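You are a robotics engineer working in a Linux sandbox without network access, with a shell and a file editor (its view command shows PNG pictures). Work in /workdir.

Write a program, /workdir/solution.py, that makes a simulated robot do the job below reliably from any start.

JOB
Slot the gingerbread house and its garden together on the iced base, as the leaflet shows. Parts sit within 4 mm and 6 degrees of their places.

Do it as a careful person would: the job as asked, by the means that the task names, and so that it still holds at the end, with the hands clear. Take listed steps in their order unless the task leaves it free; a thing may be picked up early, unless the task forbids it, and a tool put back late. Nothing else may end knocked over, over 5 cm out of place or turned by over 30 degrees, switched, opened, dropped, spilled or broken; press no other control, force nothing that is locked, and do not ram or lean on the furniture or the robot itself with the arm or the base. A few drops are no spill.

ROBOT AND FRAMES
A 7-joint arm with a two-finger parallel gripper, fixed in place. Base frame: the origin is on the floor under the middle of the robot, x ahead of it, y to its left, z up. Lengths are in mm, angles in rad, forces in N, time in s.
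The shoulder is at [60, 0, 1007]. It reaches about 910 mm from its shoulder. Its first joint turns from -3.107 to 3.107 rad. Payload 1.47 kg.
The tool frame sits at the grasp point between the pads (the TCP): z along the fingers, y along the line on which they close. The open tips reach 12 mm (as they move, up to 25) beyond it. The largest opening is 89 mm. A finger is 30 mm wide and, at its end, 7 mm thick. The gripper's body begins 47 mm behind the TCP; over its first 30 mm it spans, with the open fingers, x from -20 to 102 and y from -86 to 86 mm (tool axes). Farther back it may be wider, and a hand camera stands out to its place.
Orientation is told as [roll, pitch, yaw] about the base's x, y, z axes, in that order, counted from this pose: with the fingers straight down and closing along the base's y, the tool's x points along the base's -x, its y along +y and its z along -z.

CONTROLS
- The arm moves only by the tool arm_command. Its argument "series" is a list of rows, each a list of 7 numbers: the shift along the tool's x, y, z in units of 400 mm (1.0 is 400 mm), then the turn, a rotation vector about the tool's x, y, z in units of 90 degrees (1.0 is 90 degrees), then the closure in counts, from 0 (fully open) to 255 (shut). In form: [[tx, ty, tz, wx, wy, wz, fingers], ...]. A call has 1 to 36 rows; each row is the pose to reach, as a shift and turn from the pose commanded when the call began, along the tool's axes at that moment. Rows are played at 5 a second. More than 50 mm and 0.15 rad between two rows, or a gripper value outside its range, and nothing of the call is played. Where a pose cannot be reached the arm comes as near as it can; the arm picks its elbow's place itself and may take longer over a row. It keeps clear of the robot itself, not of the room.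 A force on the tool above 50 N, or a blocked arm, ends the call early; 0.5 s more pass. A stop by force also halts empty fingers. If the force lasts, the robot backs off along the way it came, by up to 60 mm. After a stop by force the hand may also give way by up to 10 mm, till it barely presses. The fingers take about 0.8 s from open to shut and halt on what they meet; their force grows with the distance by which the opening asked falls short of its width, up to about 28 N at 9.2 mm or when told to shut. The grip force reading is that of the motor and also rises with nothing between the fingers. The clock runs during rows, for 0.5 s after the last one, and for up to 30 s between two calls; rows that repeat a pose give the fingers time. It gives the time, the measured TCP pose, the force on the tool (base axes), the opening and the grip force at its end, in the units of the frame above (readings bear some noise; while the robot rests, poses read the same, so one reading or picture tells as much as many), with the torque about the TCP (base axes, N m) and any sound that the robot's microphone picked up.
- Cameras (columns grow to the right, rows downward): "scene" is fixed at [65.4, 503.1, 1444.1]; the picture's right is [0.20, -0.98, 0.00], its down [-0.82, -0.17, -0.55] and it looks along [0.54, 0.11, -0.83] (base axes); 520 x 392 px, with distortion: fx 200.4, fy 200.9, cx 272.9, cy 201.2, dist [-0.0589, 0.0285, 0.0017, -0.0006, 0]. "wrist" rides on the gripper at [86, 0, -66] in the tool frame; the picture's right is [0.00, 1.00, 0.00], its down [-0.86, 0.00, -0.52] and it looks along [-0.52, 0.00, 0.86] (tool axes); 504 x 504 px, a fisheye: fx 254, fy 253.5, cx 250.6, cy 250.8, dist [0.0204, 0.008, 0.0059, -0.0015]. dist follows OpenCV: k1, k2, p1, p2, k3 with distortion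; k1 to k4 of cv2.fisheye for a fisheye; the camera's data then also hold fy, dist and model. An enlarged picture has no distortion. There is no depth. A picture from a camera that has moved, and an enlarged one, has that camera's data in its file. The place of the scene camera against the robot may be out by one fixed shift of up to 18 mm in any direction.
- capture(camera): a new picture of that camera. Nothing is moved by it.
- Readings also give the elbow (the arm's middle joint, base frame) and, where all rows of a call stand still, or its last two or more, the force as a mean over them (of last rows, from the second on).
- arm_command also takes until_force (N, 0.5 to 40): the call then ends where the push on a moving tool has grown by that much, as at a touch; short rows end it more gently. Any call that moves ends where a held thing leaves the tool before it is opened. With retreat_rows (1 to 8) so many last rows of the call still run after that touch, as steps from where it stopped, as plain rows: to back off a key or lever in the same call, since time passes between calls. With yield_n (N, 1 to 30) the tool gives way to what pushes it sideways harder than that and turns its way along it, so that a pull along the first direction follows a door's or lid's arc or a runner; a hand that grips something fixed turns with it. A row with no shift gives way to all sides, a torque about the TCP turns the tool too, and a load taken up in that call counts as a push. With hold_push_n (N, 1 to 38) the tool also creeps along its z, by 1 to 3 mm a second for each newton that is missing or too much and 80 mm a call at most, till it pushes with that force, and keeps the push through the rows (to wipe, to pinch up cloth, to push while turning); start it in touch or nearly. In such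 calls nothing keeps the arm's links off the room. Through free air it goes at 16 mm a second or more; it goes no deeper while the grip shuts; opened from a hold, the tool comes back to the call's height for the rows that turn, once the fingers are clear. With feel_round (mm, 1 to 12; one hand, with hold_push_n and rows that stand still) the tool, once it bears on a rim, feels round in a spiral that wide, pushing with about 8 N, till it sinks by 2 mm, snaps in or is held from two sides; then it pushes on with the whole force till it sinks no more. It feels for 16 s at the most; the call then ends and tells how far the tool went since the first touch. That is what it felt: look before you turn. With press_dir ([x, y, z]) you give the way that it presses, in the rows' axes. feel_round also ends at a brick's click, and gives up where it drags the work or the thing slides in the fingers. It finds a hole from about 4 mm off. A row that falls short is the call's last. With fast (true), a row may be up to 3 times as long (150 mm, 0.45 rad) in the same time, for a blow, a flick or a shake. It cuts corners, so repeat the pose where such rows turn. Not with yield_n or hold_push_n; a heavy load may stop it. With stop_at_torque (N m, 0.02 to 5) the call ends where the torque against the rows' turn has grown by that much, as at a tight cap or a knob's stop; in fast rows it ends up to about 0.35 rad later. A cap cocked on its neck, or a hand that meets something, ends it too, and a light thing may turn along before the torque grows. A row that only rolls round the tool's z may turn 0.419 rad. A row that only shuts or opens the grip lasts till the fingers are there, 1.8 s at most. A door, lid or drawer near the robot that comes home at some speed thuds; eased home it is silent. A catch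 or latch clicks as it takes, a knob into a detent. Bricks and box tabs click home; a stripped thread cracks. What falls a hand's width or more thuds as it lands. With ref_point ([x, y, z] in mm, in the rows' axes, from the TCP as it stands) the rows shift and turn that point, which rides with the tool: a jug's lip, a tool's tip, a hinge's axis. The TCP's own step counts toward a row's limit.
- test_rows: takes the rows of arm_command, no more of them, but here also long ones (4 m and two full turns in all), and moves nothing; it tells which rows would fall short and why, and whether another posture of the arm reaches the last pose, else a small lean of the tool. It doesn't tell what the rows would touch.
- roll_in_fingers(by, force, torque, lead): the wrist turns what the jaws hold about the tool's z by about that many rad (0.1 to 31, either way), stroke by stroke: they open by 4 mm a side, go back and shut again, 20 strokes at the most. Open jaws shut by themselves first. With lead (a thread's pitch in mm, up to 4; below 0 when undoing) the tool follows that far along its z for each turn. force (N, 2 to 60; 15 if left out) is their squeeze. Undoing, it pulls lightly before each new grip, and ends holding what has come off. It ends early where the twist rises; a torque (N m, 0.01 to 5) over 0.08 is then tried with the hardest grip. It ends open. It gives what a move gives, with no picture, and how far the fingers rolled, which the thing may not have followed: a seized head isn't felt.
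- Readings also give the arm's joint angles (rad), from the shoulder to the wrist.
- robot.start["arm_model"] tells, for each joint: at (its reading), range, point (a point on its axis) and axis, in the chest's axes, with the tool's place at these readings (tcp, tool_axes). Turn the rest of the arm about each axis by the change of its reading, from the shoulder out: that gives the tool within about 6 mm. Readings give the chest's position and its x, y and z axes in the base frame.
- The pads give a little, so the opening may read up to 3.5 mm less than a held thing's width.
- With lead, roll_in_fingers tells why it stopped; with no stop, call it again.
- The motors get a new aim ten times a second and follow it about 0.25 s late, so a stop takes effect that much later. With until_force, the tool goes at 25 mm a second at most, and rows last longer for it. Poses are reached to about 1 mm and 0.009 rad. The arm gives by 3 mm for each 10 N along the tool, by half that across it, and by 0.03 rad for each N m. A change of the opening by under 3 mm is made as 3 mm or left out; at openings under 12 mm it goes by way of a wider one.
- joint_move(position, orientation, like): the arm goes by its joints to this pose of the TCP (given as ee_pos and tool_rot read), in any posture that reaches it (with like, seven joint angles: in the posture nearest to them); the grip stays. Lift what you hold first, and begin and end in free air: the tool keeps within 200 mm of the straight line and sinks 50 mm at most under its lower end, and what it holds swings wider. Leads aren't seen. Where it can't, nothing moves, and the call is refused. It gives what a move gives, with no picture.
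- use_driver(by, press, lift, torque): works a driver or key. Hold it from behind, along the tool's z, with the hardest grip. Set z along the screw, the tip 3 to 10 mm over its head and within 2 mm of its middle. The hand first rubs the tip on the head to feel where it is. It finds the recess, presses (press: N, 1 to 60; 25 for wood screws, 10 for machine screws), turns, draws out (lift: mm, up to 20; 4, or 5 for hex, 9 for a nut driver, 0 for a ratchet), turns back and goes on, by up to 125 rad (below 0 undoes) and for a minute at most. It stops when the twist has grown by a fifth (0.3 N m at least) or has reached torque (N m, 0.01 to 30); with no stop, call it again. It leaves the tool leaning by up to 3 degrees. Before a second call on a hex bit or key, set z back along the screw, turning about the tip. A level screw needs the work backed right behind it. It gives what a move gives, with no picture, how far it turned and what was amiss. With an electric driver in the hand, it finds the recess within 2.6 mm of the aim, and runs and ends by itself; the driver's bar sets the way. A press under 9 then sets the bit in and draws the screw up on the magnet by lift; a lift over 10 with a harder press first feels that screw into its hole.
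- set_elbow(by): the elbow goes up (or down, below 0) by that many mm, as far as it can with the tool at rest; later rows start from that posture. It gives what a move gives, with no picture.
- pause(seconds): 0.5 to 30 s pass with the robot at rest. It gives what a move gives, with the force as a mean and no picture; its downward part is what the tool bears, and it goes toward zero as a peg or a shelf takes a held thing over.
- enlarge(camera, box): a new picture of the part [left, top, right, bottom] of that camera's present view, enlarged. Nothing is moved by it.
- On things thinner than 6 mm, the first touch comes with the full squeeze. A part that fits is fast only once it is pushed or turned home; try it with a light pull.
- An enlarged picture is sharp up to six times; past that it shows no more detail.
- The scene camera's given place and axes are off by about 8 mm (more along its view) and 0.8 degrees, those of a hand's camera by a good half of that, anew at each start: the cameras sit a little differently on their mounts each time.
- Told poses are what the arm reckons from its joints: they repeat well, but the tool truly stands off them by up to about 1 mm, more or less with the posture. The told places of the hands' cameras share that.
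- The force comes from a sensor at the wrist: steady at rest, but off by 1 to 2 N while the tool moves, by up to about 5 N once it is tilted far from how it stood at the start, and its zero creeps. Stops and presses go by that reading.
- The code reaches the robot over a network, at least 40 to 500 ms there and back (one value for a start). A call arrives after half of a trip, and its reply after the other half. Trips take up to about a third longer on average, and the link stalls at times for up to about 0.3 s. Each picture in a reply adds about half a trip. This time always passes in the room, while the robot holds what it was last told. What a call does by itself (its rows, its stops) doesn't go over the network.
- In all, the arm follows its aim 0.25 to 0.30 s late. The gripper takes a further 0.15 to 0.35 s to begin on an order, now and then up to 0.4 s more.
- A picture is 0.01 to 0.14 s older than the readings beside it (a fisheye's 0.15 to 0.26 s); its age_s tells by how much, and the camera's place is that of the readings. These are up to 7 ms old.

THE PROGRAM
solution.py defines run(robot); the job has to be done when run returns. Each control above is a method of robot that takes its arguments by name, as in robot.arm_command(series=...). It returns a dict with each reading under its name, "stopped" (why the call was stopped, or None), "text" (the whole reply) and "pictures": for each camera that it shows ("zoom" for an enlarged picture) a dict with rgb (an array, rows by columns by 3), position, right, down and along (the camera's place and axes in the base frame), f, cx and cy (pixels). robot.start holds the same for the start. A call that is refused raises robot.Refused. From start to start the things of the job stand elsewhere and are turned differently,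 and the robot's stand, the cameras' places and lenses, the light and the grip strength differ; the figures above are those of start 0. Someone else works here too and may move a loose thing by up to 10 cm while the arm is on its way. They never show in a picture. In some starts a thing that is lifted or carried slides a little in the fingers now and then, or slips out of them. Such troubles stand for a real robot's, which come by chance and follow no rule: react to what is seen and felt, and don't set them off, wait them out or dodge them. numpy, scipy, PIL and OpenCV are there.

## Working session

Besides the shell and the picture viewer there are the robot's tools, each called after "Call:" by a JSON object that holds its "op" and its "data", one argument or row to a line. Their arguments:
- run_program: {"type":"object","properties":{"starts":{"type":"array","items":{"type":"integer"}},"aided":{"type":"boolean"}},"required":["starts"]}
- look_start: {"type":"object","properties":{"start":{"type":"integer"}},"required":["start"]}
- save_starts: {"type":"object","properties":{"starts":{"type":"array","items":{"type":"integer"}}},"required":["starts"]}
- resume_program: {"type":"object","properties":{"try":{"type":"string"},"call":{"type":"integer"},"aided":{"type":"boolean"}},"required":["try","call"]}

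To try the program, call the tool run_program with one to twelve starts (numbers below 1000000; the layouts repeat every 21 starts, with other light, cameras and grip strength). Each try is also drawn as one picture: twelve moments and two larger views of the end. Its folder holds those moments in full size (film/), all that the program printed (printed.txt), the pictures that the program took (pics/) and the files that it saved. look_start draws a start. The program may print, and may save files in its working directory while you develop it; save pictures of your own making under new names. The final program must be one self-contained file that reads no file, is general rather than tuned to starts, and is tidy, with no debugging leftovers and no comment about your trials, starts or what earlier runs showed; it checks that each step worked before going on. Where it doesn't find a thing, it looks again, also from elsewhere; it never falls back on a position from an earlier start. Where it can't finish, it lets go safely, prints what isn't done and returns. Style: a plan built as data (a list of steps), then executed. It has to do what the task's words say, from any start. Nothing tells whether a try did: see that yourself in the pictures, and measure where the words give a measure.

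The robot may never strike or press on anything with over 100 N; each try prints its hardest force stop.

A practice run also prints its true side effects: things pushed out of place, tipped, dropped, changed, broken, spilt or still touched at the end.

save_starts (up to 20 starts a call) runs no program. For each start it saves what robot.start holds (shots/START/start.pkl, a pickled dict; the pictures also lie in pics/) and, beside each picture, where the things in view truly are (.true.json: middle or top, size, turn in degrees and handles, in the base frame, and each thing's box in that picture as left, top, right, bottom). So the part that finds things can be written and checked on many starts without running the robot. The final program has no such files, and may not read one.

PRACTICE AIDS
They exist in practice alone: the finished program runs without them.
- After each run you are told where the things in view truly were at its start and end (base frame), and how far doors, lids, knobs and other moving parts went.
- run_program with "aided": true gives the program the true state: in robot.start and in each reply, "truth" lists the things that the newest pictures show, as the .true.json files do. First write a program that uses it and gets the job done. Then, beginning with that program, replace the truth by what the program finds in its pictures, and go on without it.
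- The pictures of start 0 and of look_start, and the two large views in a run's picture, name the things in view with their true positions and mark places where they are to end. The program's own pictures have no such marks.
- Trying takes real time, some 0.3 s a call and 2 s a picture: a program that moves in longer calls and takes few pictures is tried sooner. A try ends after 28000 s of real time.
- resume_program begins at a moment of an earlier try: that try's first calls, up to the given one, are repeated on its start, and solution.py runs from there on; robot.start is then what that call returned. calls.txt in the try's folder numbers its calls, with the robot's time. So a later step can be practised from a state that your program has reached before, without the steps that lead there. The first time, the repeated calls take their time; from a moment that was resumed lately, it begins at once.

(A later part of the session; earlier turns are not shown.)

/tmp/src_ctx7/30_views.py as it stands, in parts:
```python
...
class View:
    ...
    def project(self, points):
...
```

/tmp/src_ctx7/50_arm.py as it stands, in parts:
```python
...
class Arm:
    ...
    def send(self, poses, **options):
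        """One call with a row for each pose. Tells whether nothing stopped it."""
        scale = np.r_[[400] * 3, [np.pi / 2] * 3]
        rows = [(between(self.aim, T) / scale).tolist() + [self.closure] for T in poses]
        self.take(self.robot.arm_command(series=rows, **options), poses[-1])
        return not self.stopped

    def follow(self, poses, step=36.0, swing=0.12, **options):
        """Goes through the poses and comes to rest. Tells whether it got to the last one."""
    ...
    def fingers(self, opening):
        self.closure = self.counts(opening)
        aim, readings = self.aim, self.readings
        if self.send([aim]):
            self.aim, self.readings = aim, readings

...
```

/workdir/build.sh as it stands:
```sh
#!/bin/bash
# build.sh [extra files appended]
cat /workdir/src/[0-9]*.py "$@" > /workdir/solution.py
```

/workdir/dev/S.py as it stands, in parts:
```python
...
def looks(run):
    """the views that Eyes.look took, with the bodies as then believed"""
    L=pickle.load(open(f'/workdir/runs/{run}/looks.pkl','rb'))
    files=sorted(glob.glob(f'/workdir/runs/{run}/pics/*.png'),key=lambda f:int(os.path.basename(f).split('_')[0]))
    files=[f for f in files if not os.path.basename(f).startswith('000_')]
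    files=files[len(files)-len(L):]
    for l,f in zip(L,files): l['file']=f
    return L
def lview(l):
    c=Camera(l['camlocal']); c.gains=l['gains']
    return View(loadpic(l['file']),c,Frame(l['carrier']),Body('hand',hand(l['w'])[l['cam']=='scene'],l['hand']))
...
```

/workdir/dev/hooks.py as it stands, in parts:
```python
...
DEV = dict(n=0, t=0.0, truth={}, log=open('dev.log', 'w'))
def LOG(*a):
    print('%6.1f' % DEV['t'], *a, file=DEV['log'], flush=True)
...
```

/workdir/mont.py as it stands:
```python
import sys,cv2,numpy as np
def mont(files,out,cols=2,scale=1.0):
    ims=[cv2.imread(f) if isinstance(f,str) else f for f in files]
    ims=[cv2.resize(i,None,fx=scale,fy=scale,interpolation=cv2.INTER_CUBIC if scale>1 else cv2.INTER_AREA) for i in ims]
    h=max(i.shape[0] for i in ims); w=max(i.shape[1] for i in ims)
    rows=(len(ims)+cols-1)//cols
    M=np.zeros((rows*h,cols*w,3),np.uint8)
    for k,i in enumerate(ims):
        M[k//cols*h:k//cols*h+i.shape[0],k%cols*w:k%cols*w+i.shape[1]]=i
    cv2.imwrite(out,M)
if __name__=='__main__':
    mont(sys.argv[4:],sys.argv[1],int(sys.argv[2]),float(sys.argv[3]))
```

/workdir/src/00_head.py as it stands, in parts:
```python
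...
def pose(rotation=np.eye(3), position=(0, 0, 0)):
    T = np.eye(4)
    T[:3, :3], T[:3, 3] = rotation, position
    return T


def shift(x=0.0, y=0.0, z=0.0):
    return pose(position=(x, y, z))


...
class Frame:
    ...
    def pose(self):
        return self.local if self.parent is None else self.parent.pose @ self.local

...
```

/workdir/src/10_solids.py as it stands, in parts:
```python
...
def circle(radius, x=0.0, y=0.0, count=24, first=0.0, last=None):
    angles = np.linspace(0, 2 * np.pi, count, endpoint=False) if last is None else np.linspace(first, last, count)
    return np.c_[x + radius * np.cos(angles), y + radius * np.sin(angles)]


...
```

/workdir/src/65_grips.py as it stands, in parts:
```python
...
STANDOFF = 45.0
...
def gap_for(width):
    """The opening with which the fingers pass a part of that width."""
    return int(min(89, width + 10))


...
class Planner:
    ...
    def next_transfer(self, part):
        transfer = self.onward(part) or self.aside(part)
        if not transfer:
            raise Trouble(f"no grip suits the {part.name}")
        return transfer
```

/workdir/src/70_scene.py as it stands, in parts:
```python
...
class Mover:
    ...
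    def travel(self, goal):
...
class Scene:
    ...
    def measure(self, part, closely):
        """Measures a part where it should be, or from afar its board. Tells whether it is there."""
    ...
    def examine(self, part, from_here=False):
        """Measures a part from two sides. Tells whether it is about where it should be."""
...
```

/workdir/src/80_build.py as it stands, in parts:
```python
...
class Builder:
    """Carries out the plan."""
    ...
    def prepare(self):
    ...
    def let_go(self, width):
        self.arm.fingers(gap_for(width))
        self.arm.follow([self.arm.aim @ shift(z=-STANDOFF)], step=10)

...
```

```bash
cd /workdir; grep -E "AIR|GRIP|examined|SOUND|STOP" runs/027_start8/dev.log | cut -c1-150
```

```text
 100.4 AIR 190 (22.0, 0.2, 22.0, 0.0)
 105.2 AIR 208 (15.9, 0.1, 15.9, 0.0)
 110.0 AIR 220 (11.9, 0.1, 11.9, 0.1)
 115.2 AIR 230 (8.4, 0.0, 8.4, 0.1)
 120.5 AIR 240 (4.9, 0.1, 4.9, 0.0)
 125.8 AIR 244 (4.1, 0.0, 4.1, 0.1)
 131.0 AIR 248 (2.0, 0.1, 2.0, 0.1)
 136.6 AIR 251 (0.0, 21.8, 0.0, 21.2)
 142.0 AIR 255 (0.0, 23.0, 0.0, 22.6)
 158.6 GRIP left fence 232 (8.1, 0.0, 8.1, 0.1)
 163.4 GRIP left fence 235 (6.1, 0.3, 6.1, 0.5)
 168.2 GRIP left fence 238 (6.4, 0.0, 6.4, 0.1)
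 172.9 GRIP left fence 240 (6.1, 3.5, 6.1, 3.7)
 177.7 GRIP left fence 242 (5.5, 5.0, 6.1, 5.1)
 182.9 GRIP left fence 244 (5.2, 26.4, 4.9, 26.5)
 187.9 GRIP left fence 246 (4.9, 26.5, 4.9, 26.5)
 192.7 GRIP left fence 238 (6.1, 0.1, 6.1, 0.0)
 198.3 GRIP left fence 248 (4.9, 26.7, 4.9, 26.9)
 203.1 GRIP left fence 238 (6.1, 0.1, 6.1, 0.1)
 208.5 GRIP left fence 250 (4.9, 26.7, 4.9, 26.3)
 213.4 GRIP left fence 238 (6.1, 0.1, 6.1, 0.1)
 218.2 GRIP left fence 251 (4.9, 26.4, 4.9, 26.5)
 223.0 GRIP left fence 238 (6.1, 0.1, 6.1, 0.0)
 227.8 GRIP left fence 253 (4.9, 26.0, 4.9, 26.5)
 232.8 GRIP left fence 255 (4.9, 26.7, 4.9, 26.7)
 237.6 GRIP left fence 238 (6.1, 0.0, 6.1, 0.1)
 242.4 GRIP left fence 240 (6.1, 0.1, 6.1, 0.0)
 247.2 GRIP left fence 242 (5.2, 4.4, 5.2, 5.3)
 263.8   examined True [-210.7   96.3   -3.2   -2.3    0.3   -3.6] TRUE [-0.2  0.9  0.6] yaw -0.9 tilt 0
 286.7 GRIP right roof panel 203 (18.0, 0.2, 18.0, 0.1)
 291.5 GRIP right roof panel 205 (17.7, 1.4, 17.7, 1.9)
 296.1 GRIP right roof panel 207 (17.7, 3.0, 17.7, 2.7)
 301.4   STOP stopped in row 1: the held thing left the tool; the commanded pose is  [1.0, 1.1, 0.1] w 17.7
 301.4 GRIP right roof panel 209 (26.1, 0.0, 17.7, 2.4)
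 306.3 GRIP right roof panel 211 (17.7, 4.7, 17.7, 4.4)
 311.1 GRIP right roof panel 205 (17.7, 2.2, 17.7, 1.2)
 316.8 GRIP right roof panel 213 (17.1, 7.7, 17.1, 7.6)
 321.6 GRIP right roof panel 215 (17.1, 10.3, 17.1, 9.8)
 326.4 GRIP right roof panel 205 (18.0, 1.1, 18.0, 0.9)
 331.9 GRIP right roof panel 220 (16.8, 15.4, 16.8, 15.2)
 336.7 GRIP right roof panel 205 (18.0, 0.0, 18.0, 0.1)
 341.7 GRIP right roof panel 230 (16.8, 21.2, 16.8, 20.8)
 346.6 GRIP right roof panel 205 (18.0, 0.5, 18.0, 0.7)
 351.6 GRIP right roof panel 255 (15.9, 27.8, 15.7, 27.8)
 356.2 GRIP right roof panel 205 (17.1, 0.0, 17.1, 0.1)
 361.0 GRIP right roof panel 210 (16.5, 2.6, 16.5, 2.2)
 365.8 GRIP right roof panel 215 (16.5, 4.5, 16.5, 5.0)
 379.5   examined True [292.7  79.6 152.   -2.8 -35.5   7.7] TRUE [-1.6  0.3  1.3] yaw -0.5 tilt 0
```

```bash
cd /workdir; cat > dev/x15.py <<'E'

def _build(self):
    self.prepare(); arm=self.arm; P={p.name:p for p in self.scene.parts}
    def raw(c):
        arm.closure=c; aim=arm.aim; arm.send([aim]); a=(arm.opening, DEV['reply']['grip_force']); arm.aim=aim
        return a
    part=P['right roof panel']; tr=self.planner.next_transfer(part)
    arm.fingers(gap_for(tr.width)); op=arm.closure
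    for k,(dy,dz,c) in enumerate([(0,0,209),(1,0,209),(-1,0,209),(2,0,209),(-2,0,209),(0,1,209),(0,2,209),(0,-1,209),(0,-2,209),(0,-3,209),(3,0,209),(-3,0,209),(0,0,207),(0,0,209)]):
        T = part.pose @ tr.grip @ shift(z=-STANDOFF)
        self.mover.travel(T); self.scene.measure(part, True)
        T=part.pose@tr.grip@shift(0,dy,dz)
        arm.follow([T @ shift(z=4 - STANDOFF), T], step=4.5, until_force=4.5)
        a=raw(c); f=DEV['reply']['ft_force']
        arm.follow([shift(z=8)@arm.aim],step=4); b=(arm.opening, DEV['reply']['grip_force'])
        arm.follow([T],step=2,until_force=3)
        LOG('GRIP',dy,dz,c,a,f,b); raw(op)
    self.let_go(tr.width); self.scene.examine(part)
Builder.build=_build
E
./build.sh dev/_state.py dev/hooks.py dev/x15.py
```

```text
(no output)
```

Call:
{"op": "resume_program", "data": {
  "try": "026_start8",
  "call": 38,
  "aided": true
}}

```text
start 8: the program ran to its end; ended at 274 s after 110 calls; force stops 0; side effects: none; picture: runs/028_start8/film.png
truly, at the start (base frame, mm): iced house base middle [530.0, 199.0, 750.0], turned -53.0 degrees; gingerbread side wall middle [385.0, 606.0, 780.0], turned -57.0 degrees; gingerbread gable middle [435.0, 639.0, 803.0], turned -57.0 degrees; dark tree half middle [316.0, 602.0, 782.0], turned -57.0 degrees; light tree half middle [389.0, 489.0, 787.0], turned -57.0 degrees; gingerbread fence middle [284.0, 540.0, 767.0], turned -57.0 degrees; gingerbread roof panel middle [752.0, 79.0, 772.0], turned -45.0 degrees; candy cane middle [657.0, 15.0, 782.0], turned -45.0 degrees; gingerbread side wall middle [457.0, 495.0, 780.0], turned -57.0 degrees; gingerbread gable middle [507.0, 528.0, 803.0], turned -57.0 degrees; dark tree half middle [352.0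, 546.0, 782.0], turned -57.0 degrees; light tree half middle [425.0, 434.0, 787.0], turned -57.0 degrees; gingerbread fence middle [356.0, 430.0, 767.0], turned -57.0 degrees; gingerbread roof panel middle [843.0, -11.0, 772.0], turned -45.0 degrees; candy cane middle [699.0, -28.0, 782.0], turned -45.0 degrees; chocolate door middle [274.0, 455.0, 773.0], turned -57.0 degrees
truly, at the end (base frame, mm): iced house base middle [530.0, 199.0, 750.0], turned -53.0 degrees; gingerbread side wall middle [385.0, 606.0, 780.0], turned -57.0 degrees; gingerbread gable middle [435.0, 639.0, 803.0], turned -57.0 degrees; dark tree half middle [316.0, 602.0, 782.0], turned -57.0 degrees; light tree half middle [389.0, 489.0, 787.0], turned -57.0 degrees; gingerbread fence middle [284.0, 540.0, 767.0], turned -57.0 degrees; gingerbread roof panel middle [752.0, 79.0, 772.0], turned -45.0 degrees; candy cane middle [657.0, 15.0, 782.0], turned -45.0 degrees; gingerbread side wall middle [457.0, 495.0, 780.0], turned -57.0 degrees; gingerbread gable middle [507.0, 528.0, 803.0], turned -57.0 degrees; dark tree half middle [352.0, 546.0, 782.0], turned -57.0 degrees; light tree half middle [425.0, 434.0, 787.0], turned -57.0 degrees; gingerbread fence middle [356.0, 430.0, 767.0], turned -57.0 degrees; gingerbread roof panel middle [846.0, -4.0, 772.0], turned -47.0 degrees; candy cane middle [699.0, -28.0, 782.0], turned -45.0 degrees; chocolate door middle [274.0, 455.0, 773.0], turned -57.0 degrees
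Not in place: left side wall, right side wall, door, back gable, front gable, snowman, left roof panel, right roof panel, chimney, left dark tree half, right dark tree half, left light tree half, right light tree half, left candy cane, right candy cane, left fence, right fence.
```

```bash
cd /workdir; grep -E "grip|GRIP|examined|SOUND|STOP" runs/028_start8/dev.log | cut -c1-150; python3 -c "
import cv2,numpy as np
ims=[cv2.imread(f'runs/026_start8/fit{n:03d}.jpg') for n in (83,86,90)]+[cv2.imread('runs/026_start8/fit085.jpg')[:,:504]]
cv2.imwrite('v/a.png',np.vstack([np.hstack(ims[:2]),np.hstack(ims[2:])]))"
```

```text
  95.2   grip (array([-3., -1., 38.]), array([-0.8, -0.2, -0.5]), 'lean 30 13 cost 11.9', 'w', np.float64(18.0), 'to', array([36., 40., 70.])) 2.2s
 114.7   STOP stopped in row 5: the held thing left the tool; the commanded pose is  [0.4, -0.5, -0.3] w 24.4
 116.1   STOP stopped in row 4: the force on the tool changed by as much as was aske [0.1, -0.4, -0.5] w 16.5
 116.1 GRIP 0 0 209 (16.8, 10.4) [0.4, -0.3, -0.2] (24.4, 1.2)
 127.2 GRIP 1 0 209 (16.8, 1.3) [0.3, -0.5, -0.4] (16.8, 1.0)
 138.1 GRIP -1 0 209 (16.8, 2.4) [0.2, -0.5, -0.4] (16.8, 2.0)
 149.1 GRIP 2 0 209 (16.8, 3.1) [0.4, -0.7, -0.4] (16.8, 2.4)
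 160.2 GRIP -2 0 209 (16.8, 1.3) [0.3, -0.3, -0.4] (16.8, 0.1)
 171.2 GRIP 0 1 209 (16.8, 1.7) [0.6, -0.3, -0.5] (16.8, 2.2)
 182.1 GRIP 0 2 209 (16.8, 2.6) [0.6, -0.2, -0.2] (16.8, 2.7)
 192.8 GRIP 0 -1 209 (16.8, 0.8) [0.6, -0.1, 0.5] (16.8, 1.2)
 203.4 GRIP 0 -2 209 (16.8, 1.8) [0.7, -0.3, -0.6] (16.8, 2.2)
 213.9 GRIP 0 -3 209 (16.8, 3.1) [0.4, -0.6, -0.2] (16.5, 2.7)
 224.9 GRIP 3 0 209 (16.8, 0.9) [0.8, -0.4, 0.2] (16.8, 1.0)
 235.8 GRIP -3 0 209 (16.8, 2.1) [0.7, -0.2, -0.3] (16.8, 2.1)
 246.6 GRIP 0 0 207 (16.8, 0.7) [0.8, -0.4, -0.3] (16.8, 0.7)
 257.6 GRIP 0 0 209 (16.8, 1.9) [0.5, -0.4, -0.3] (16.8, 1.6)
 268.2   examined True [289.8  87.8 149.   -2.2 -40.7   4.2] TRUE [-0.8 -0.9  1.9] yaw 0.9 tilt 0
```

View /workdir/v/a.png

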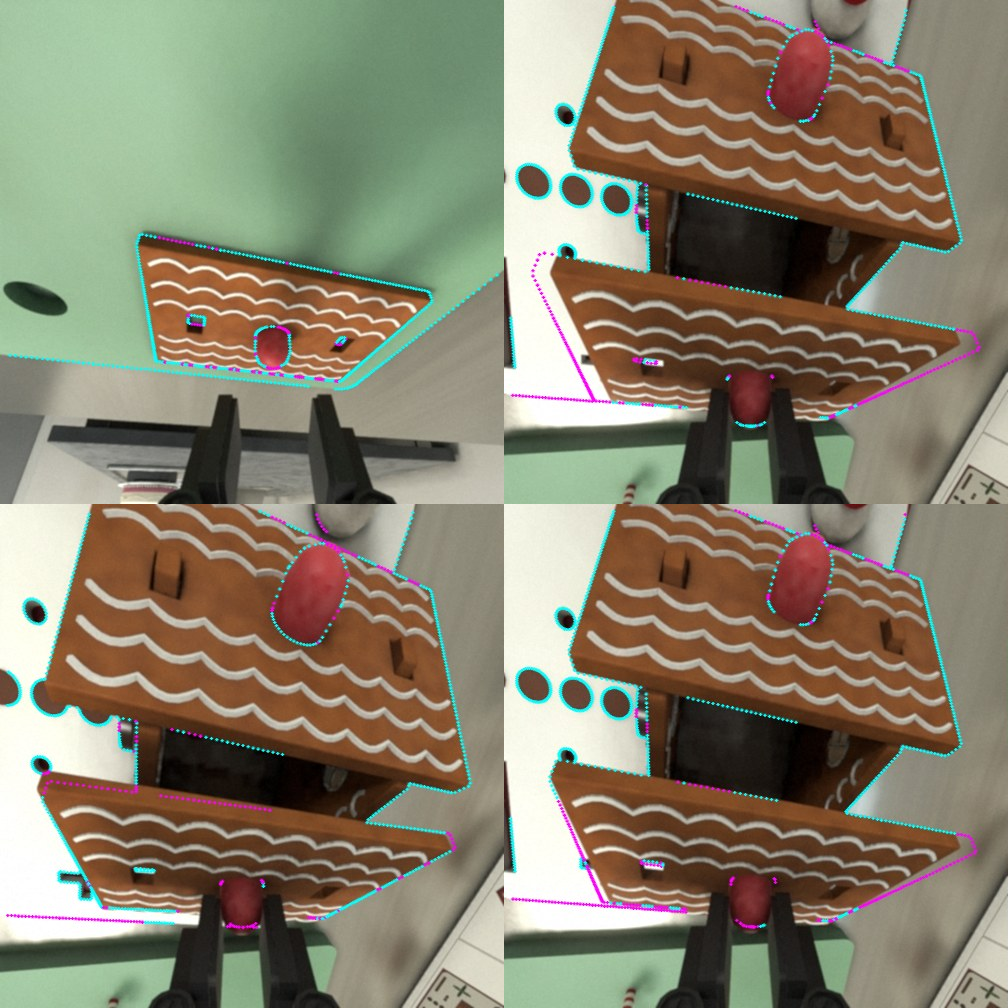

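```bash
cd /workdir; for r in runs/02[0-8]*; do awk -v r=$r '/MOVE/{m=$0} /grip \(array/{g=$0} /closed/{ if (m ~ /roof|chimney/) print r, substr(m,13), substr(g,9,95), $3, $5}' $r/dev.log; done | sed 's/array//g; s/np.float64//' | cut -c6-190; grep "grip (" runs/027_start8/dev.log | cut -c1-150
```

```text
020_start0 left roof panel  grip (([ 0., -5., 33.]), ([0., 1., 0.]), 'lean 0 39 cost 7.7') 0.3s 17.6 3.6
020_start0 right roof panel  grip (([ 0., -5., 33.]), ([0., 1., 0.]), 'lean 0 39 cost 8.0') 0.1s 17.6 3.2
020_start0 right roof panel  grip (([ 0., -5., 33.]), ([0., 1., 0.]), 'lean 42 39 cost 9.4') 0.1s 17.6 2.8
020_start0 right roof panel  grip (([ 0., -5., 33.]), ([0., 1., 0.]), 'lean 42 39 cost 9.4') 0.1s 17.6 2.9
020_start0 right roof panel  grip (([ 0., -5., 33.]), ([0., 1., 0.]), 'lean 42 39 cost 9.4') 0.1s 17.6 2.2
020_start0 right roof panel  grip (([ 0., -5., 33.]), ([0., 1., 0.]), 'lean 42 39 cost 9.4') 0.1s 17.6 2.5
020_start0 chimney  grip (([ 0.,  0., 34.]), ([0., 1., 0.]), 'lean 0 0 cost 0.2') 0.5s 30.5 4.6
020_start4 left roof panel  grip (([ 0., -5., 33.]), ([0., 1., 0.]), 'lean 0 39 cost 7.7') 0.2s 17.6 3.4
020_start4 right roof panel  grip (([ 0., -5., 33.]), ([0., 1., 0.]), 'lean 0 39 cost 7.7') 0.1s 17.6 2.6
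020_start4 chimney  grip (([ 0.,  0., 34.]), ([0., 1., 0.]), 'lean 0 0 cost 0.4') 0.5s 30.5 4.4
020_start8 left roof panel  grip (([ 0., -5., 33.]), ([0., 1., 0.]), 'lean 0 39 cost 8.0') 0.3s 17.7 3.2
020_start8 right roof panel  grip (([ 0., -3., 38.]), ([ 0. , -0.9, -0.5]), 'lean 30 47 cost 12.2') 0.0s 17.1 3.0
020_start8 chimney  grip (([ 0.,  0., 34.]), ([0., 1., 0.]), 'lean 0 0 cost 0.2') 0.5s 30.4 5.0
020_start8 chimney  grip (([ 0.,  0., 34.]), ([0., 1., 0.]), 'lean 5 0 cost 0.2') 0.1s 30.4 5.5
020_start8 chimney  grip (([ 0.,  0., 34.]), ([0., 1., 0.]), 'lean 5 0 cost 0.2') 0.1s 30.4 6.0
020_start8 chimney  grip (([ 0.,  0., 34.]), ([0., 1., 0.]), 'lean 4 0 cost 0.2') 0.1s 30.4 5.3
020_start8 chimney  grip (([ 0.,  0., 34.]), ([0., 1., 0.]), 'lean 4 0 cost 0.2') 0.1s 30.4 5.8
020_start8 chimney  grip (([ 0.,  0., 34.]), ([0., 1., 0.]), 'lean 4 0 cost 0.2') 0.1s 30.4 5.8
025_start0 left roof panel  grip (([ 0., -5., 33.]), ([0., 1., 0.]), 'lean 0 40 cost 7.8') 0.3s 17.6 3.6
025_start0 right roof panel  grip (([ 0., -5., 33.]), ([0., 1., 0.]), 'lean 0 40 cost 8.1') 0.1s 17.6 2.8
025_start0 chimney  grip (([ 0.,  0., 34.]), ([0., 1., 0.]), 'lean 0 0 cost 0.3') 0.5s 30.5 4.6
025_start0 chimney  grip (([ 0.,  0., 34.]), ([0., 1., 0.]), 'lean 1 0 cost 0.3') 0.1s 30.5 5.1
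025_start8 left roof panel  grip (([ 0., -5., 33.]), ([0., 1., 0.]), 'lean 0 40 cost 8.1') 0.3s 17.7 9.7
025_start8 right roof panel  grip (([ 0., -3., 38.]), ([ 0. , -0.9, -0.5]), 'lean 30 48 cost 12.3') 0.0s 17.7 6.9
025_start8 chimney  grip (([ 0.,  0., 34.]), ([0., 1., 0.]), 'lean 0 0 cost 0.3') 0.5s 30.4 6.1
026_start4 left roof panel  grip (([ 0., -5., 33.]), ([0., 1., 0.]), 'lean 0 40 cost 7.8', 'w', (18.0) 17.6 4.6
026_start4 right roof panel  grip (([ 0., -5., 33.]), ([0., 1., 0.]), 'lean 0 40 cost 7.8', 'w', (18.0) 17.6 3.4
026_start4 chimney  grip (([ 0.,  0., 34.]), ([0., 1., 0.]), 'lean 0 0 cost 0.5', 'w', (31.2), 30.5 3.9
026_start8 left roof panel  grip (([ 0., -5., 33.]), ([0., 1., 0.]), 'lean 0 40 cost 8.2', 'w', (18.0) 17.7 2.5
026_start8 left roof panel  grip (([ 0., -5., 33.]), ([0., 1., 0.]), 'lean 0 40 cost 7.8', 'w', (18.0) 17.7 3.1
026_start8 right roof panel  grip (([-3., -1., 38.]), ([-0.8, -0.2, -0.5]), 'lean 30 13 cost 11.9', 'w', np.float 16.8 9.1
026_start8 right roof panel  grip (([ 0.,  5., 33.]), ([ 0., -1.,  0.]), 'lean 51 40 cost 10.4', 'w', ( 17.7 3.6
026_start8 chimney  grip (([ 0.,  0., 34.]), ([0., 1., 0.]), 'lean 0 0 cost 0.3', 'w', (31.2), 30.4 4.7
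 142.0   grip (array([ 0.,  0., 42.]), array([1., 0., 0.]), 'lean 0 0 cost 1.7', 'w', np.float64(6.0), 'to', array([-289.,    3.,  -13.])) 1.7s
 263.8   grip (array([ 0., -7., 37.]), array([ 0. , -0.8, -0.6]), 'lean 40 40 cost 10.6', 'w', np.float64(18.0), 'to', array([357., 121.,  -1.])) 2.1s
```

```bash
cd /workdir; for r in 025_start0 025_start8 026_start4 026_start8; do echo $r; awk '/MOVE/{m=$0; n=0; t=$1} /PROBE/{n++} /DONE/{printf "%s:%d(%ds) ", substr(m,13), n, $1-t}' runs/$r/dev.log; echo; done; awk '$1>=1195 && $1<=1345' runs/026_start8/dev.log | grep -E "grip|held|PROBE|STOP|SHORT" | cut -c1-150 | head -60
```

```text
025_start0
left side wall:1(64s) right side wall:1(55s) door:2(61s) back gable:1(61s) front gable:3(68s) snowman:1(59s) left roof panel:1(62s) right roof panel:1(49s) chimney:2(102s) left dark tree half:1(47s) right dark tree half:1(51s) 
025_start8
left side wall:5(90s) right side wall:6(84s) door:1(44s) back gable:1(54s) front gable:1(56s) snowman:1(53s) left roof panel:1(44s) right roof panel:1(51s) chimney:1(41s) left dark tree half:6(88s) right dark tree half:1(46s) left light tree half:1(50s) right light tree half:4(75s) 
026_start4
left side wall:1(43s) right side wall:2(51s) door:1(45s) back gable:3(68s) front gable:1(52s) snowman:2(101s) left roof panel:1(56s) right roof panel:1(63s) chimney:1(36s) left dark tree half:3(652s) right dark tree half:1(46s) left light tree half:1(56s) right light tree half:1(52s) 
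026_start8
left side wall:1(56s) right side wall:1(47s) door:4(60s) back gable:1(58s) front gable:1(53s) snowman:1(50s) left roof panel:1(107s) right roof panel:21(380s) chimney:1(37s) left dark tree half:1(42s) right dark tree half:1(50s) left light tree half:16(155s) right light tree half:12(154s) 
1195.7   grip (array([-25.,   0.,  42.]), array([1., 0., 0.]), 'lean 0 0 cost 4.7', 'w', np.float64(6.0), 'to', array([102., -35.,  -9.])) 1.2s
1217.9   held [ 0.76 -0.61 83.39  0.11  0.38  0.07] IH [-0.6 -0.2 -0.   0.  -0.  -0. ] w 5.2 TRUE [0.7 0.5 0.6] yaw -0.1 tilt 0
1232.0   held [-1.52 -0.35 14.02 -0.27  0.17  0.03] IH [ 1.1 -0.2  0.  -0.   0.   0. ] w 5.2 TRUE [2.1 0.6 1. ] yaw -0.1 tilt 0
1241.7   PROBE [0. 0.] at [-0.22 -0.33  7.52 -0.1   0.17  0.03] F [-1.06  0.42  2.9 ] end 0.5
1243.5   held [-0.88  0.84 12.81 -0.03  0.27  0.11] IH [ 2.2 -0.2  0.  -0.   0.   0. ] w 5.2 TRUE [2.8 0.1 1.3] yaw -0.2 tilt 0
1248.8   PROBE [-0.2  0.4] at [-0.16  0.22  8.55  0.14 -0.07  0.05] F [-3.    0.51  2.5 ] end -0.3
1250.4   held [-0.41  0.84 13.4   0.13 -0.19 -0.01] IH [ 2.3 -0.1  0.   0.   0.   0. ] w 4.9 TRUE [3.5 0.3 0.8] yaw -0.2 tilt 1
1257.7   PROBE [-1.5  0. ] at [-1.3  -0.05  7.48 -0.04  0.1  -0.07] F [-0.7  0.4  2.2] end 0.4
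1259.5   held [-1.49 -0.23 13.19  0.15 -0.1   0.  ] IH [ 2.3 -0.1  0.   0.   0.   0. ] w 4.9 TRUE [ 4.2  0.6 -0.4] yaw -0.2 tilt 2
1263.6   PROBE [-1.   0.9] at [-0.54  0.24 10.04  0.15 -0.21  0.  ] F [-0.26  0.32  1.5 ] end 0.1
1265.2   held [ 1.63  0.44 14.35  0.13 -0.12 -0.02] IH [-0.4 -0.1  0.   0.   0.  -0. ] w 4.9 TRUE [ 1.1 -0.2 -0.1] yaw -0.2 tilt 2
1271.3   PROBE [-1.7 -0.7] at [-1.35 -1.39  8.52 -0.1   0.17 -0.02] F [-1.38  0.67  4.4 ] end 0.1
1273.0   held [ 0.14 -0.71 13.01 -0.04  0.31  0.08] IH [-2.2 -0.2  0.  -0.   0.   0. ] w 4.9 TRUE [-0.6  0.7  0.1] yaw -0.2 tilt 3
1284.2   PROBE [-1.9  0.7] at [-1.13  0.89  8.01 -0.04 -0.09  0.13] F [-0.32 -0.26  3.3 ] end -1.3
1286.1   SHORT [-0.03 -0.84  3.64 -0.04 -0.14 -0.13] [ 0.12  0.3   0.05  2.16 -0.03  0.68 -0.46] bout the tool's z of: [4.189, -3.316] chest position:
1286.1   held [-0.45  0.84 10.27 -0.03  0.07  0.55] IH [-2.  -0.2  0.   0.   0.   0. ] w 4.9 TRUE [-0.5  0.2 -0.2] yaw -0.3 tilt 2
1292.8   PROBE [-2.4 -0.3] at [-1.61 -0.41  9.95 -0.14 -0.51  0.09] F [ 1.92 -0.94  1.3 ] end -0.5
1294.4   held [-1.05 -0.43 12.07  0.15  0.44  0.58] IH [-1.7 -0.2  0.   0.   0.   0. ] w 4.9 TRUE [-0.1 -0.2  0. ] yaw 0.2 tilt 2
1302.9   PROBE [0.  1.1] at [0.07 1.1  8.28 0.15 0.21 0.01] F [-1.19  0.75  3.7 ] end -0.1
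1304.7   held [-0.26  0.01 12.86 -0.35  0.09 -0.02] IH [-1.6 -0.1  0.   0.1  0.  -0. ] w 4.9 TRUE [-0.  -0.4  0.2] yaw -0.1 tilt 2
1314.5   PROBE [-0.7  1.6] at [-0.44  1.46  9.35  0.11  0.09 -0.02] F [-1.02  0.13  2.  ] end 0.6
1316.2   held [-0.97  2.02 13.5   0.06 -0.31  0.15] IH [-1.  -0.2  0.  -0.   0.   0. ] w 4.9 TRUE [ 0.7 -0.2  0. ] yaw -0.2 tilt 1
1319.5   PROBE [-1.7 -0.8] at [-1.34 -0.9  12.38 -0.17 -0.48  0.09] F [0.66 0.39 1.9 ] end 0.4
1321.1   held [-3.8  -0.95 11.54 -0.22 -0.24 -0.07] IH [ 0.6 -0.1 -3.4 -0.   0.  -0. ] w 4.9 TRUE [2.6 0.4 3.5] yaw -0.0 tilt 1
1331.4   PROBE [0. 0.] at [ 0.55 -0.02  5.56  0.24 -0.06 -0.07] F [-0.32  0.24  1.5 ] end 0.5
1333.4   held [-0.34  0.26 12.89  0.2   0.07 -0.09] IH [ 0.8 -0.1 -3.4  0.   0.   0. ] w 4.9 TRUE [1.7 0.2 4.1] yaw -0.0 tilt 1
1343.9   PROBE [-0.7  0. ] at [-1.47  0.43 -2.43 -0.2  -0.1   0.37] F [ 0.08 -0.06 -0.1 ] end -1.4
```

```bash
cd /workdir; awk '$1>=1217 && $1<=1244' runs/026_start8/dev.log | grep -E "fit|Hold" | cut -c1-190; python3 -c "
import cv2,numpy as np
ims=[cv2.resize(cv2.imread(f'runs/026_start8/fit{n:03d}.jpg')[:,:504],(700,700)) for n in (174,175)]
cv2.imwrite('v/a.png',np.hstack(ims))"
```

```text
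1217.9   fit173 0.9s base 616/0.61 right_light_tree_half 282/0.97 right_side_wall 14/0.78 door 0/0.00 front_gable 13/0.76 right_dark_tree_half 81/0.38
1217.9         Hold [-0.62 -0.21  0.48  0.02  0.64 -0.01] IH [-0.62 -0.21  0.48  0.02  0.64 -0.01] sd [0.19 0.09 0.31 0.1  0.28 0.14]
1217.9   fit174 0.4s base 308/0.77 right_light_tree_half 135/0.94 right_side_wall 0/0.00 door 0/0.00 front_gable 0/0.00 right_dark_tree_half 57/0.53
1217.9         Hold [-0.59 -0.2  -0.    0.01 -0.   -0.01] IH [-0.59 -0.2  -0.    0.01 -0.   -0.01] sd [0.27 0.09 0.02 0.1  0.02 0.14]
1232.0   fit175 0.3s base 210/0.97 right_light_tree_half 111/0.92 right_side_wall 0/0.00 door 0/0.00 front_gable 5/0.51 right_dark_tree_half 42/0.36
1232.0         Hold [ 1.69  0.05  0.   -0.01  0.    0.03] IH [ 1.1  -0.15  0.   -0.    0.    0.02] sd [0.52 0.1  0.02 0.1  0.02 0.14]
1243.5   fit176 0.3s base 191/0.96 right_light_tree_half 111/0.90 right_side_wall 0/0.00 door 0/0.00 front_gable 4/0.55 right_dark_tree_half 20/0.16
1243.5         Hold [ 1.07 -0.07  0.   -0.03  0.    0.01] IH [ 2.17 -0.22  0.   -0.03  0.    0.03] sd [0.46 0.1  0.02 0.11 0.02 0.14]
```

View /workdir/v/a.png

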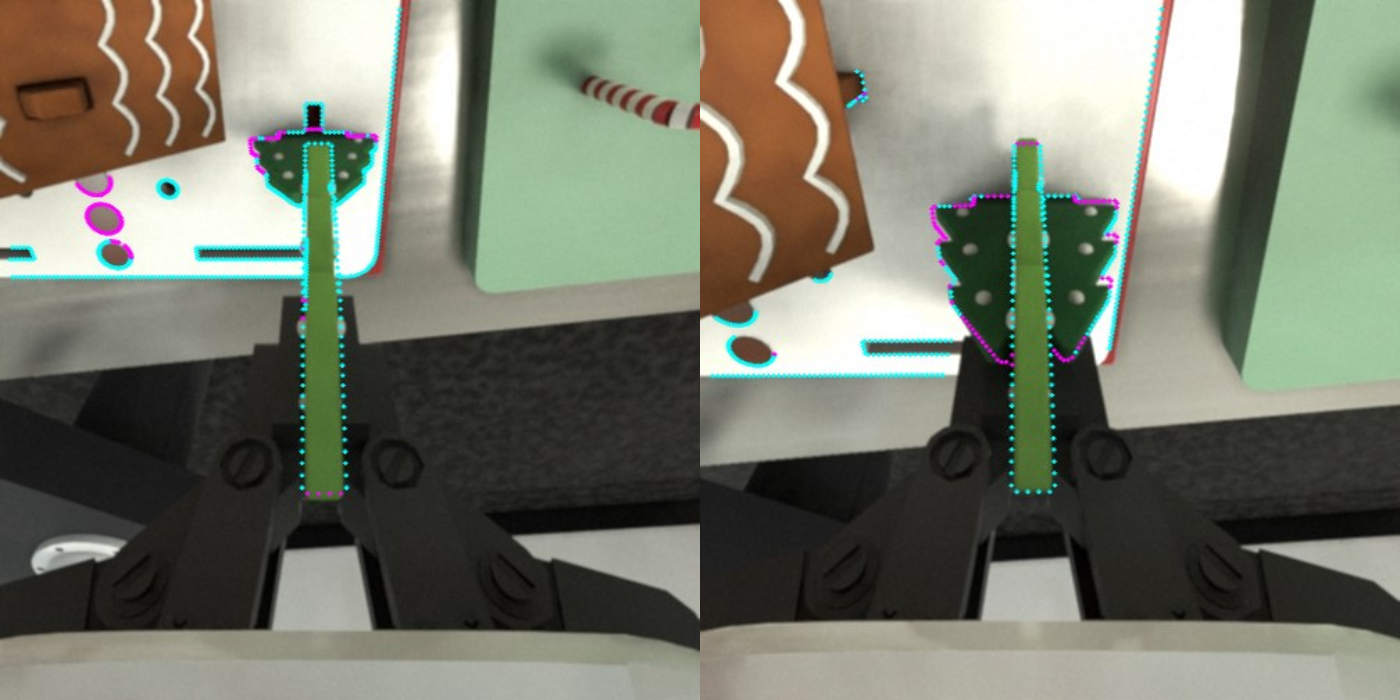

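```bash
cd /workdir; awk '$1>=660 && $1<=1262' runs/026_start4/dev.log | grep -E "MOVE|STOP|TROUBLE|RECOG|odd|examined|closed|route|grip|SOUND" | awk '!/route/ || NR<8' | cut -c1-170 | head -60
```

```text
 670.8   closed 5.3 F 27.1 joints [ 0.39  0.83  0.34  1.4  -0.3   0.97 -0.62]
 673.0   route [ 0.  0. 70.] [ 0.  0. 70.] 0.4s
 675.2   STOP stopped in row 6: the held thing left the tool; the commanded pose is  [-0.2, 0.3, -0.1] w 1.7
 675.2 TROUBLE the arm didn't get through
 680.1   route [0. 0. 0.] [0. 0. 0.] 0.2s
 684.7   route [0. 0. 0.] [-0.  0.  0.] 0.2s
 692.0   RECOGNISE False [549. 271. 768.] [549.4 270.9 876.4] [-0. -0.  1.] 
 713.1   oddities [[338.0, -552.0, 768.0], [714.0, -580.0, 768.0], [714.0, -680.0, 768.0], [406.0, -568.0, 768.0], [362.0, 800.0, 768.0], [374.0, 708.0, 768.0]]
 729.9   RECOGNISE False [ 338. -552.  768.] [549.4 270.9 876.4] [-0. -0.  1.] 
 750.1   RECOGNISE False [ 714. -580.  768.] [549.4 270.9 876.4] [-0. -0.  1.] 
 772.2   RECOGNISE False [ 714. -680.  768.] [549.4 270.9 876.4] [-0. -0.  1.] 
 793.8   RECOGNISE False [ 406. -568.  768.] [549.4 270.9 876.4] [-0. -0.  1.] 
 830.4   RECOGNISE False [579. 350. 768.] [549.4 270.9 876.4] [-0. -0.  1.] 
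 855.5   RECOGNISE False [526.  58. 768.] [549.4 270.9 876.4] [-0. -0.  1.] 
 882.8   RECOGNISE False [ 519. -240.  768.] [549.4 270.9 876.4] [-0. -0.  1.] 
 905.4   oddities [[314.0, 836.0, 768.0], [330.0, 684.0, 768.0], [334.0, -556.0, 768.0], [402.0, -560.0, 768.0], [322.0, -732.0, 768.0], [386.0, -660.0, 768.0]]
 923.7   RECOGNISE False [314. 836. 768.] [549.4 270.9 876.4] [-0. -0.  1.] 
 948.5   RECOGNISE False [330. 684. 768.] [549.4 270.9 876.4] [-0. -0.  1.] 
 983.5   RECOGNISE False [ 334. -556.  768.] [549.4 270.9 876.4] [-0. -0.  1.] 
1003.3   RECOGNISE False [ 402. -560.  768.] [549.4 270.9 876.4] [-0. -0.  1.] 
1036.4   RECOGNISE False [579. 350. 768.] [549.4 270.9 876.4] [-0. -0.  1.] 
1062.2   RECOGNISE False [526.  58. 768.] [549.4 270.9 876.4] [-0. -0.  1.] 
1089.0   RECOGNISE False [ 519. -240.  768.] [549.4 270.9 876.4] [-0. -0.  1.] 
1110.9   oddities [[326.0, -560.0, 768.0], [654.0, 704.0, 768.0], [314.0, 688.0, 768.0], [310.0, -732.0, 768.0], [522.0, -612.0, 768.0], [298.0, 840.0, 768.0]]
1140.0   RECOGNISE False [654. 704. 768.] [549.4 270.9 876.4] [-0. -0.  1.] 
1165.4   RECOGNISE False [314. 688. 768.] [549.4 270.9 876.4] [-0. -0.  1.] 
1198.0   RECOGNISE False [ 310. -732.  768.] [549.4 270.9 876.4] [-0. -0.  1.] 
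1198.0 TROUBLE the left dark tree half isn't to be seen
1228.3   RECOGNISE True [549. 271. 768.] [580.3 388.6 788.2] [-0.28  0.01  0.96] TRUE [-0.8  0.2  0.6] yaw 1.0 tilt 16
1243.7   examined True [221.  -77.7   4.9   1.5  15.8  -4.4] TRUE [-0.2  0.1  0.5] yaw 0.2 tilt 16
1243.7   grip (array([-2.,  0., 42.]), array([-1. ,  0. , -0.2]), 'lean 6 10 cost 0.3', 'w', np.float64(6.0), 'to', array([-102.,  -35.,   -9.])) 0.2s
1259.5   closed 5.3 F 26.8 joints [ 0.83  0.89 -0.27  1.23  0.15  1.13  2.27]
```

```bash
cd /workdir; cat dev/t16.py dev/t17.py; python3 - <<'E'
exec(open('/workdir/dev/S.py').read())
L=looks('026_start4')
sel=[k for k,l in enumerate(L) if 676<l['t']<693 or 800<l['t']<831 or 1010<l['t']<1037 or 1199<l['t']<1229]
print([(k,L[k]['t']) for k in sel])
ims=[]
for k in sel:
    v=lview(L[k]); im=np.ascontiguousarray(v.picture['rgb'][...,::-1]); u=v.project(np.array([[580.3,388.6,788.2]]))[0]
    cv2.circle(im,(int(u[0]),int(u[1])),45,(255,0,255),1); ims.append(cv2.resize(im,(400,400)))
while len(ims)%3: ims.append(0*ims[0])
cv2.imwrite('v/a.png',np.vstack([np.hstack(ims[i:i+3]) for i in range(0,len(ims),3)]))
E
```

```text
exec(open('/workdir/dev/S.py').read())
class M: pass
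def offline_scene(l):
    B=lbodies(l); sc=Scene.__new__(Scene); sc.table=B['table']; sc.base=B['base']; sc.boards={k:B[k] for k in ('base','rack','tray')}
    sc.leaflet=B.get('leaflet'); steps={s.label:s for s in PLAN}
    sc.bodies=[Part(steps[n],b.pose) if n in steps else b for n,b in B.items()]
    return sc
if __name__=='__main__':
  for run,t0,t1,pt in (('016_start0',64.9,78.8,(830,76)),('016_start2',55.5,67.9,(734,108)),('016_start4',53.8,65.3,(582,-416)),('016_start5',53,65,(558,-380)),('020_start8',57.1,68.9,(602,-100)),('025_start0',62,76.2,(830,76))):
    L=[l for l in looks(run) if t0+.5<l['t']<=t1+.1]
    sc=offline_scene(L[0]); p=Part(PLAN[5],np.eye(4)); views=[lview(l) for l in L]
    t=time.time(); r=sc.recognise(p,np.r_[pt,768.],views); print(run,len(L),r,p.position,p.pose[:3,2],'%.1fs'%(time.time()-t))
__name__='x'; exec(open('/workdir/dev/t16.py').read())
ims=[]
for run,t0,t1,pt,true in (('016_start0',64.9,78.8,(830,76),(818.1,79.3,740.6)),('016_start4',53.8,65.3,(582,-416),(577.6,-404.5,739)),('020_start8',57.1,68.9,(602,-100),(593.2,-104,741))):
    L=[l for l in looks(run) if t0+.5<l['t']<=t1+.1]
    sc=offline_scene(L[0]); p=Part(PLAN[5],np.eye(4)); views=[lview(l) for l in L]; point=np.r_[pt,768.]
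    known=[b for b in sc.bodies if b is not sc.table]
    sheets=[Sheet(v,p.shape,point,known) for v in views]
    skin=skin_of(p.shape); print(np.bincount(skin[2]))
    print('true',[s.agreement(shift(*true)[None]) for s in sheets])
    for T in likely_poses(sheets,p.kind,point,sc.floors()[:2]): print(T[:3,3],T[:3,2],[s.agreement(T[None]) for s in sheets])
    for v,s in zip(views,sheets):
        ims+=[cv2.resize(v.picture['rgb'][...,::-1],(300,300))]+[cv2.resize(cv2.cvtColor(np.uint8(127+127*s.evidence[c].T),cv2.COLOR_GRAY2BGR),(300,300)) for c in (CHOCOLATE,RED)]
cv2.imwrite('v/a.png',np.vstack([np.hstack(ims[k:k+6]) for k in range(0,len(ims),6)]))
[(101, 680.1), (102, 684.7), (103, 692.0), (119, 815.3), (120, 825.9), (121, 830.4), (144, 1022.0), (145, 1031.9), (146, 1036.4), (167, 1218.3), (168, 1222.8), (169, 1228.3)]
```

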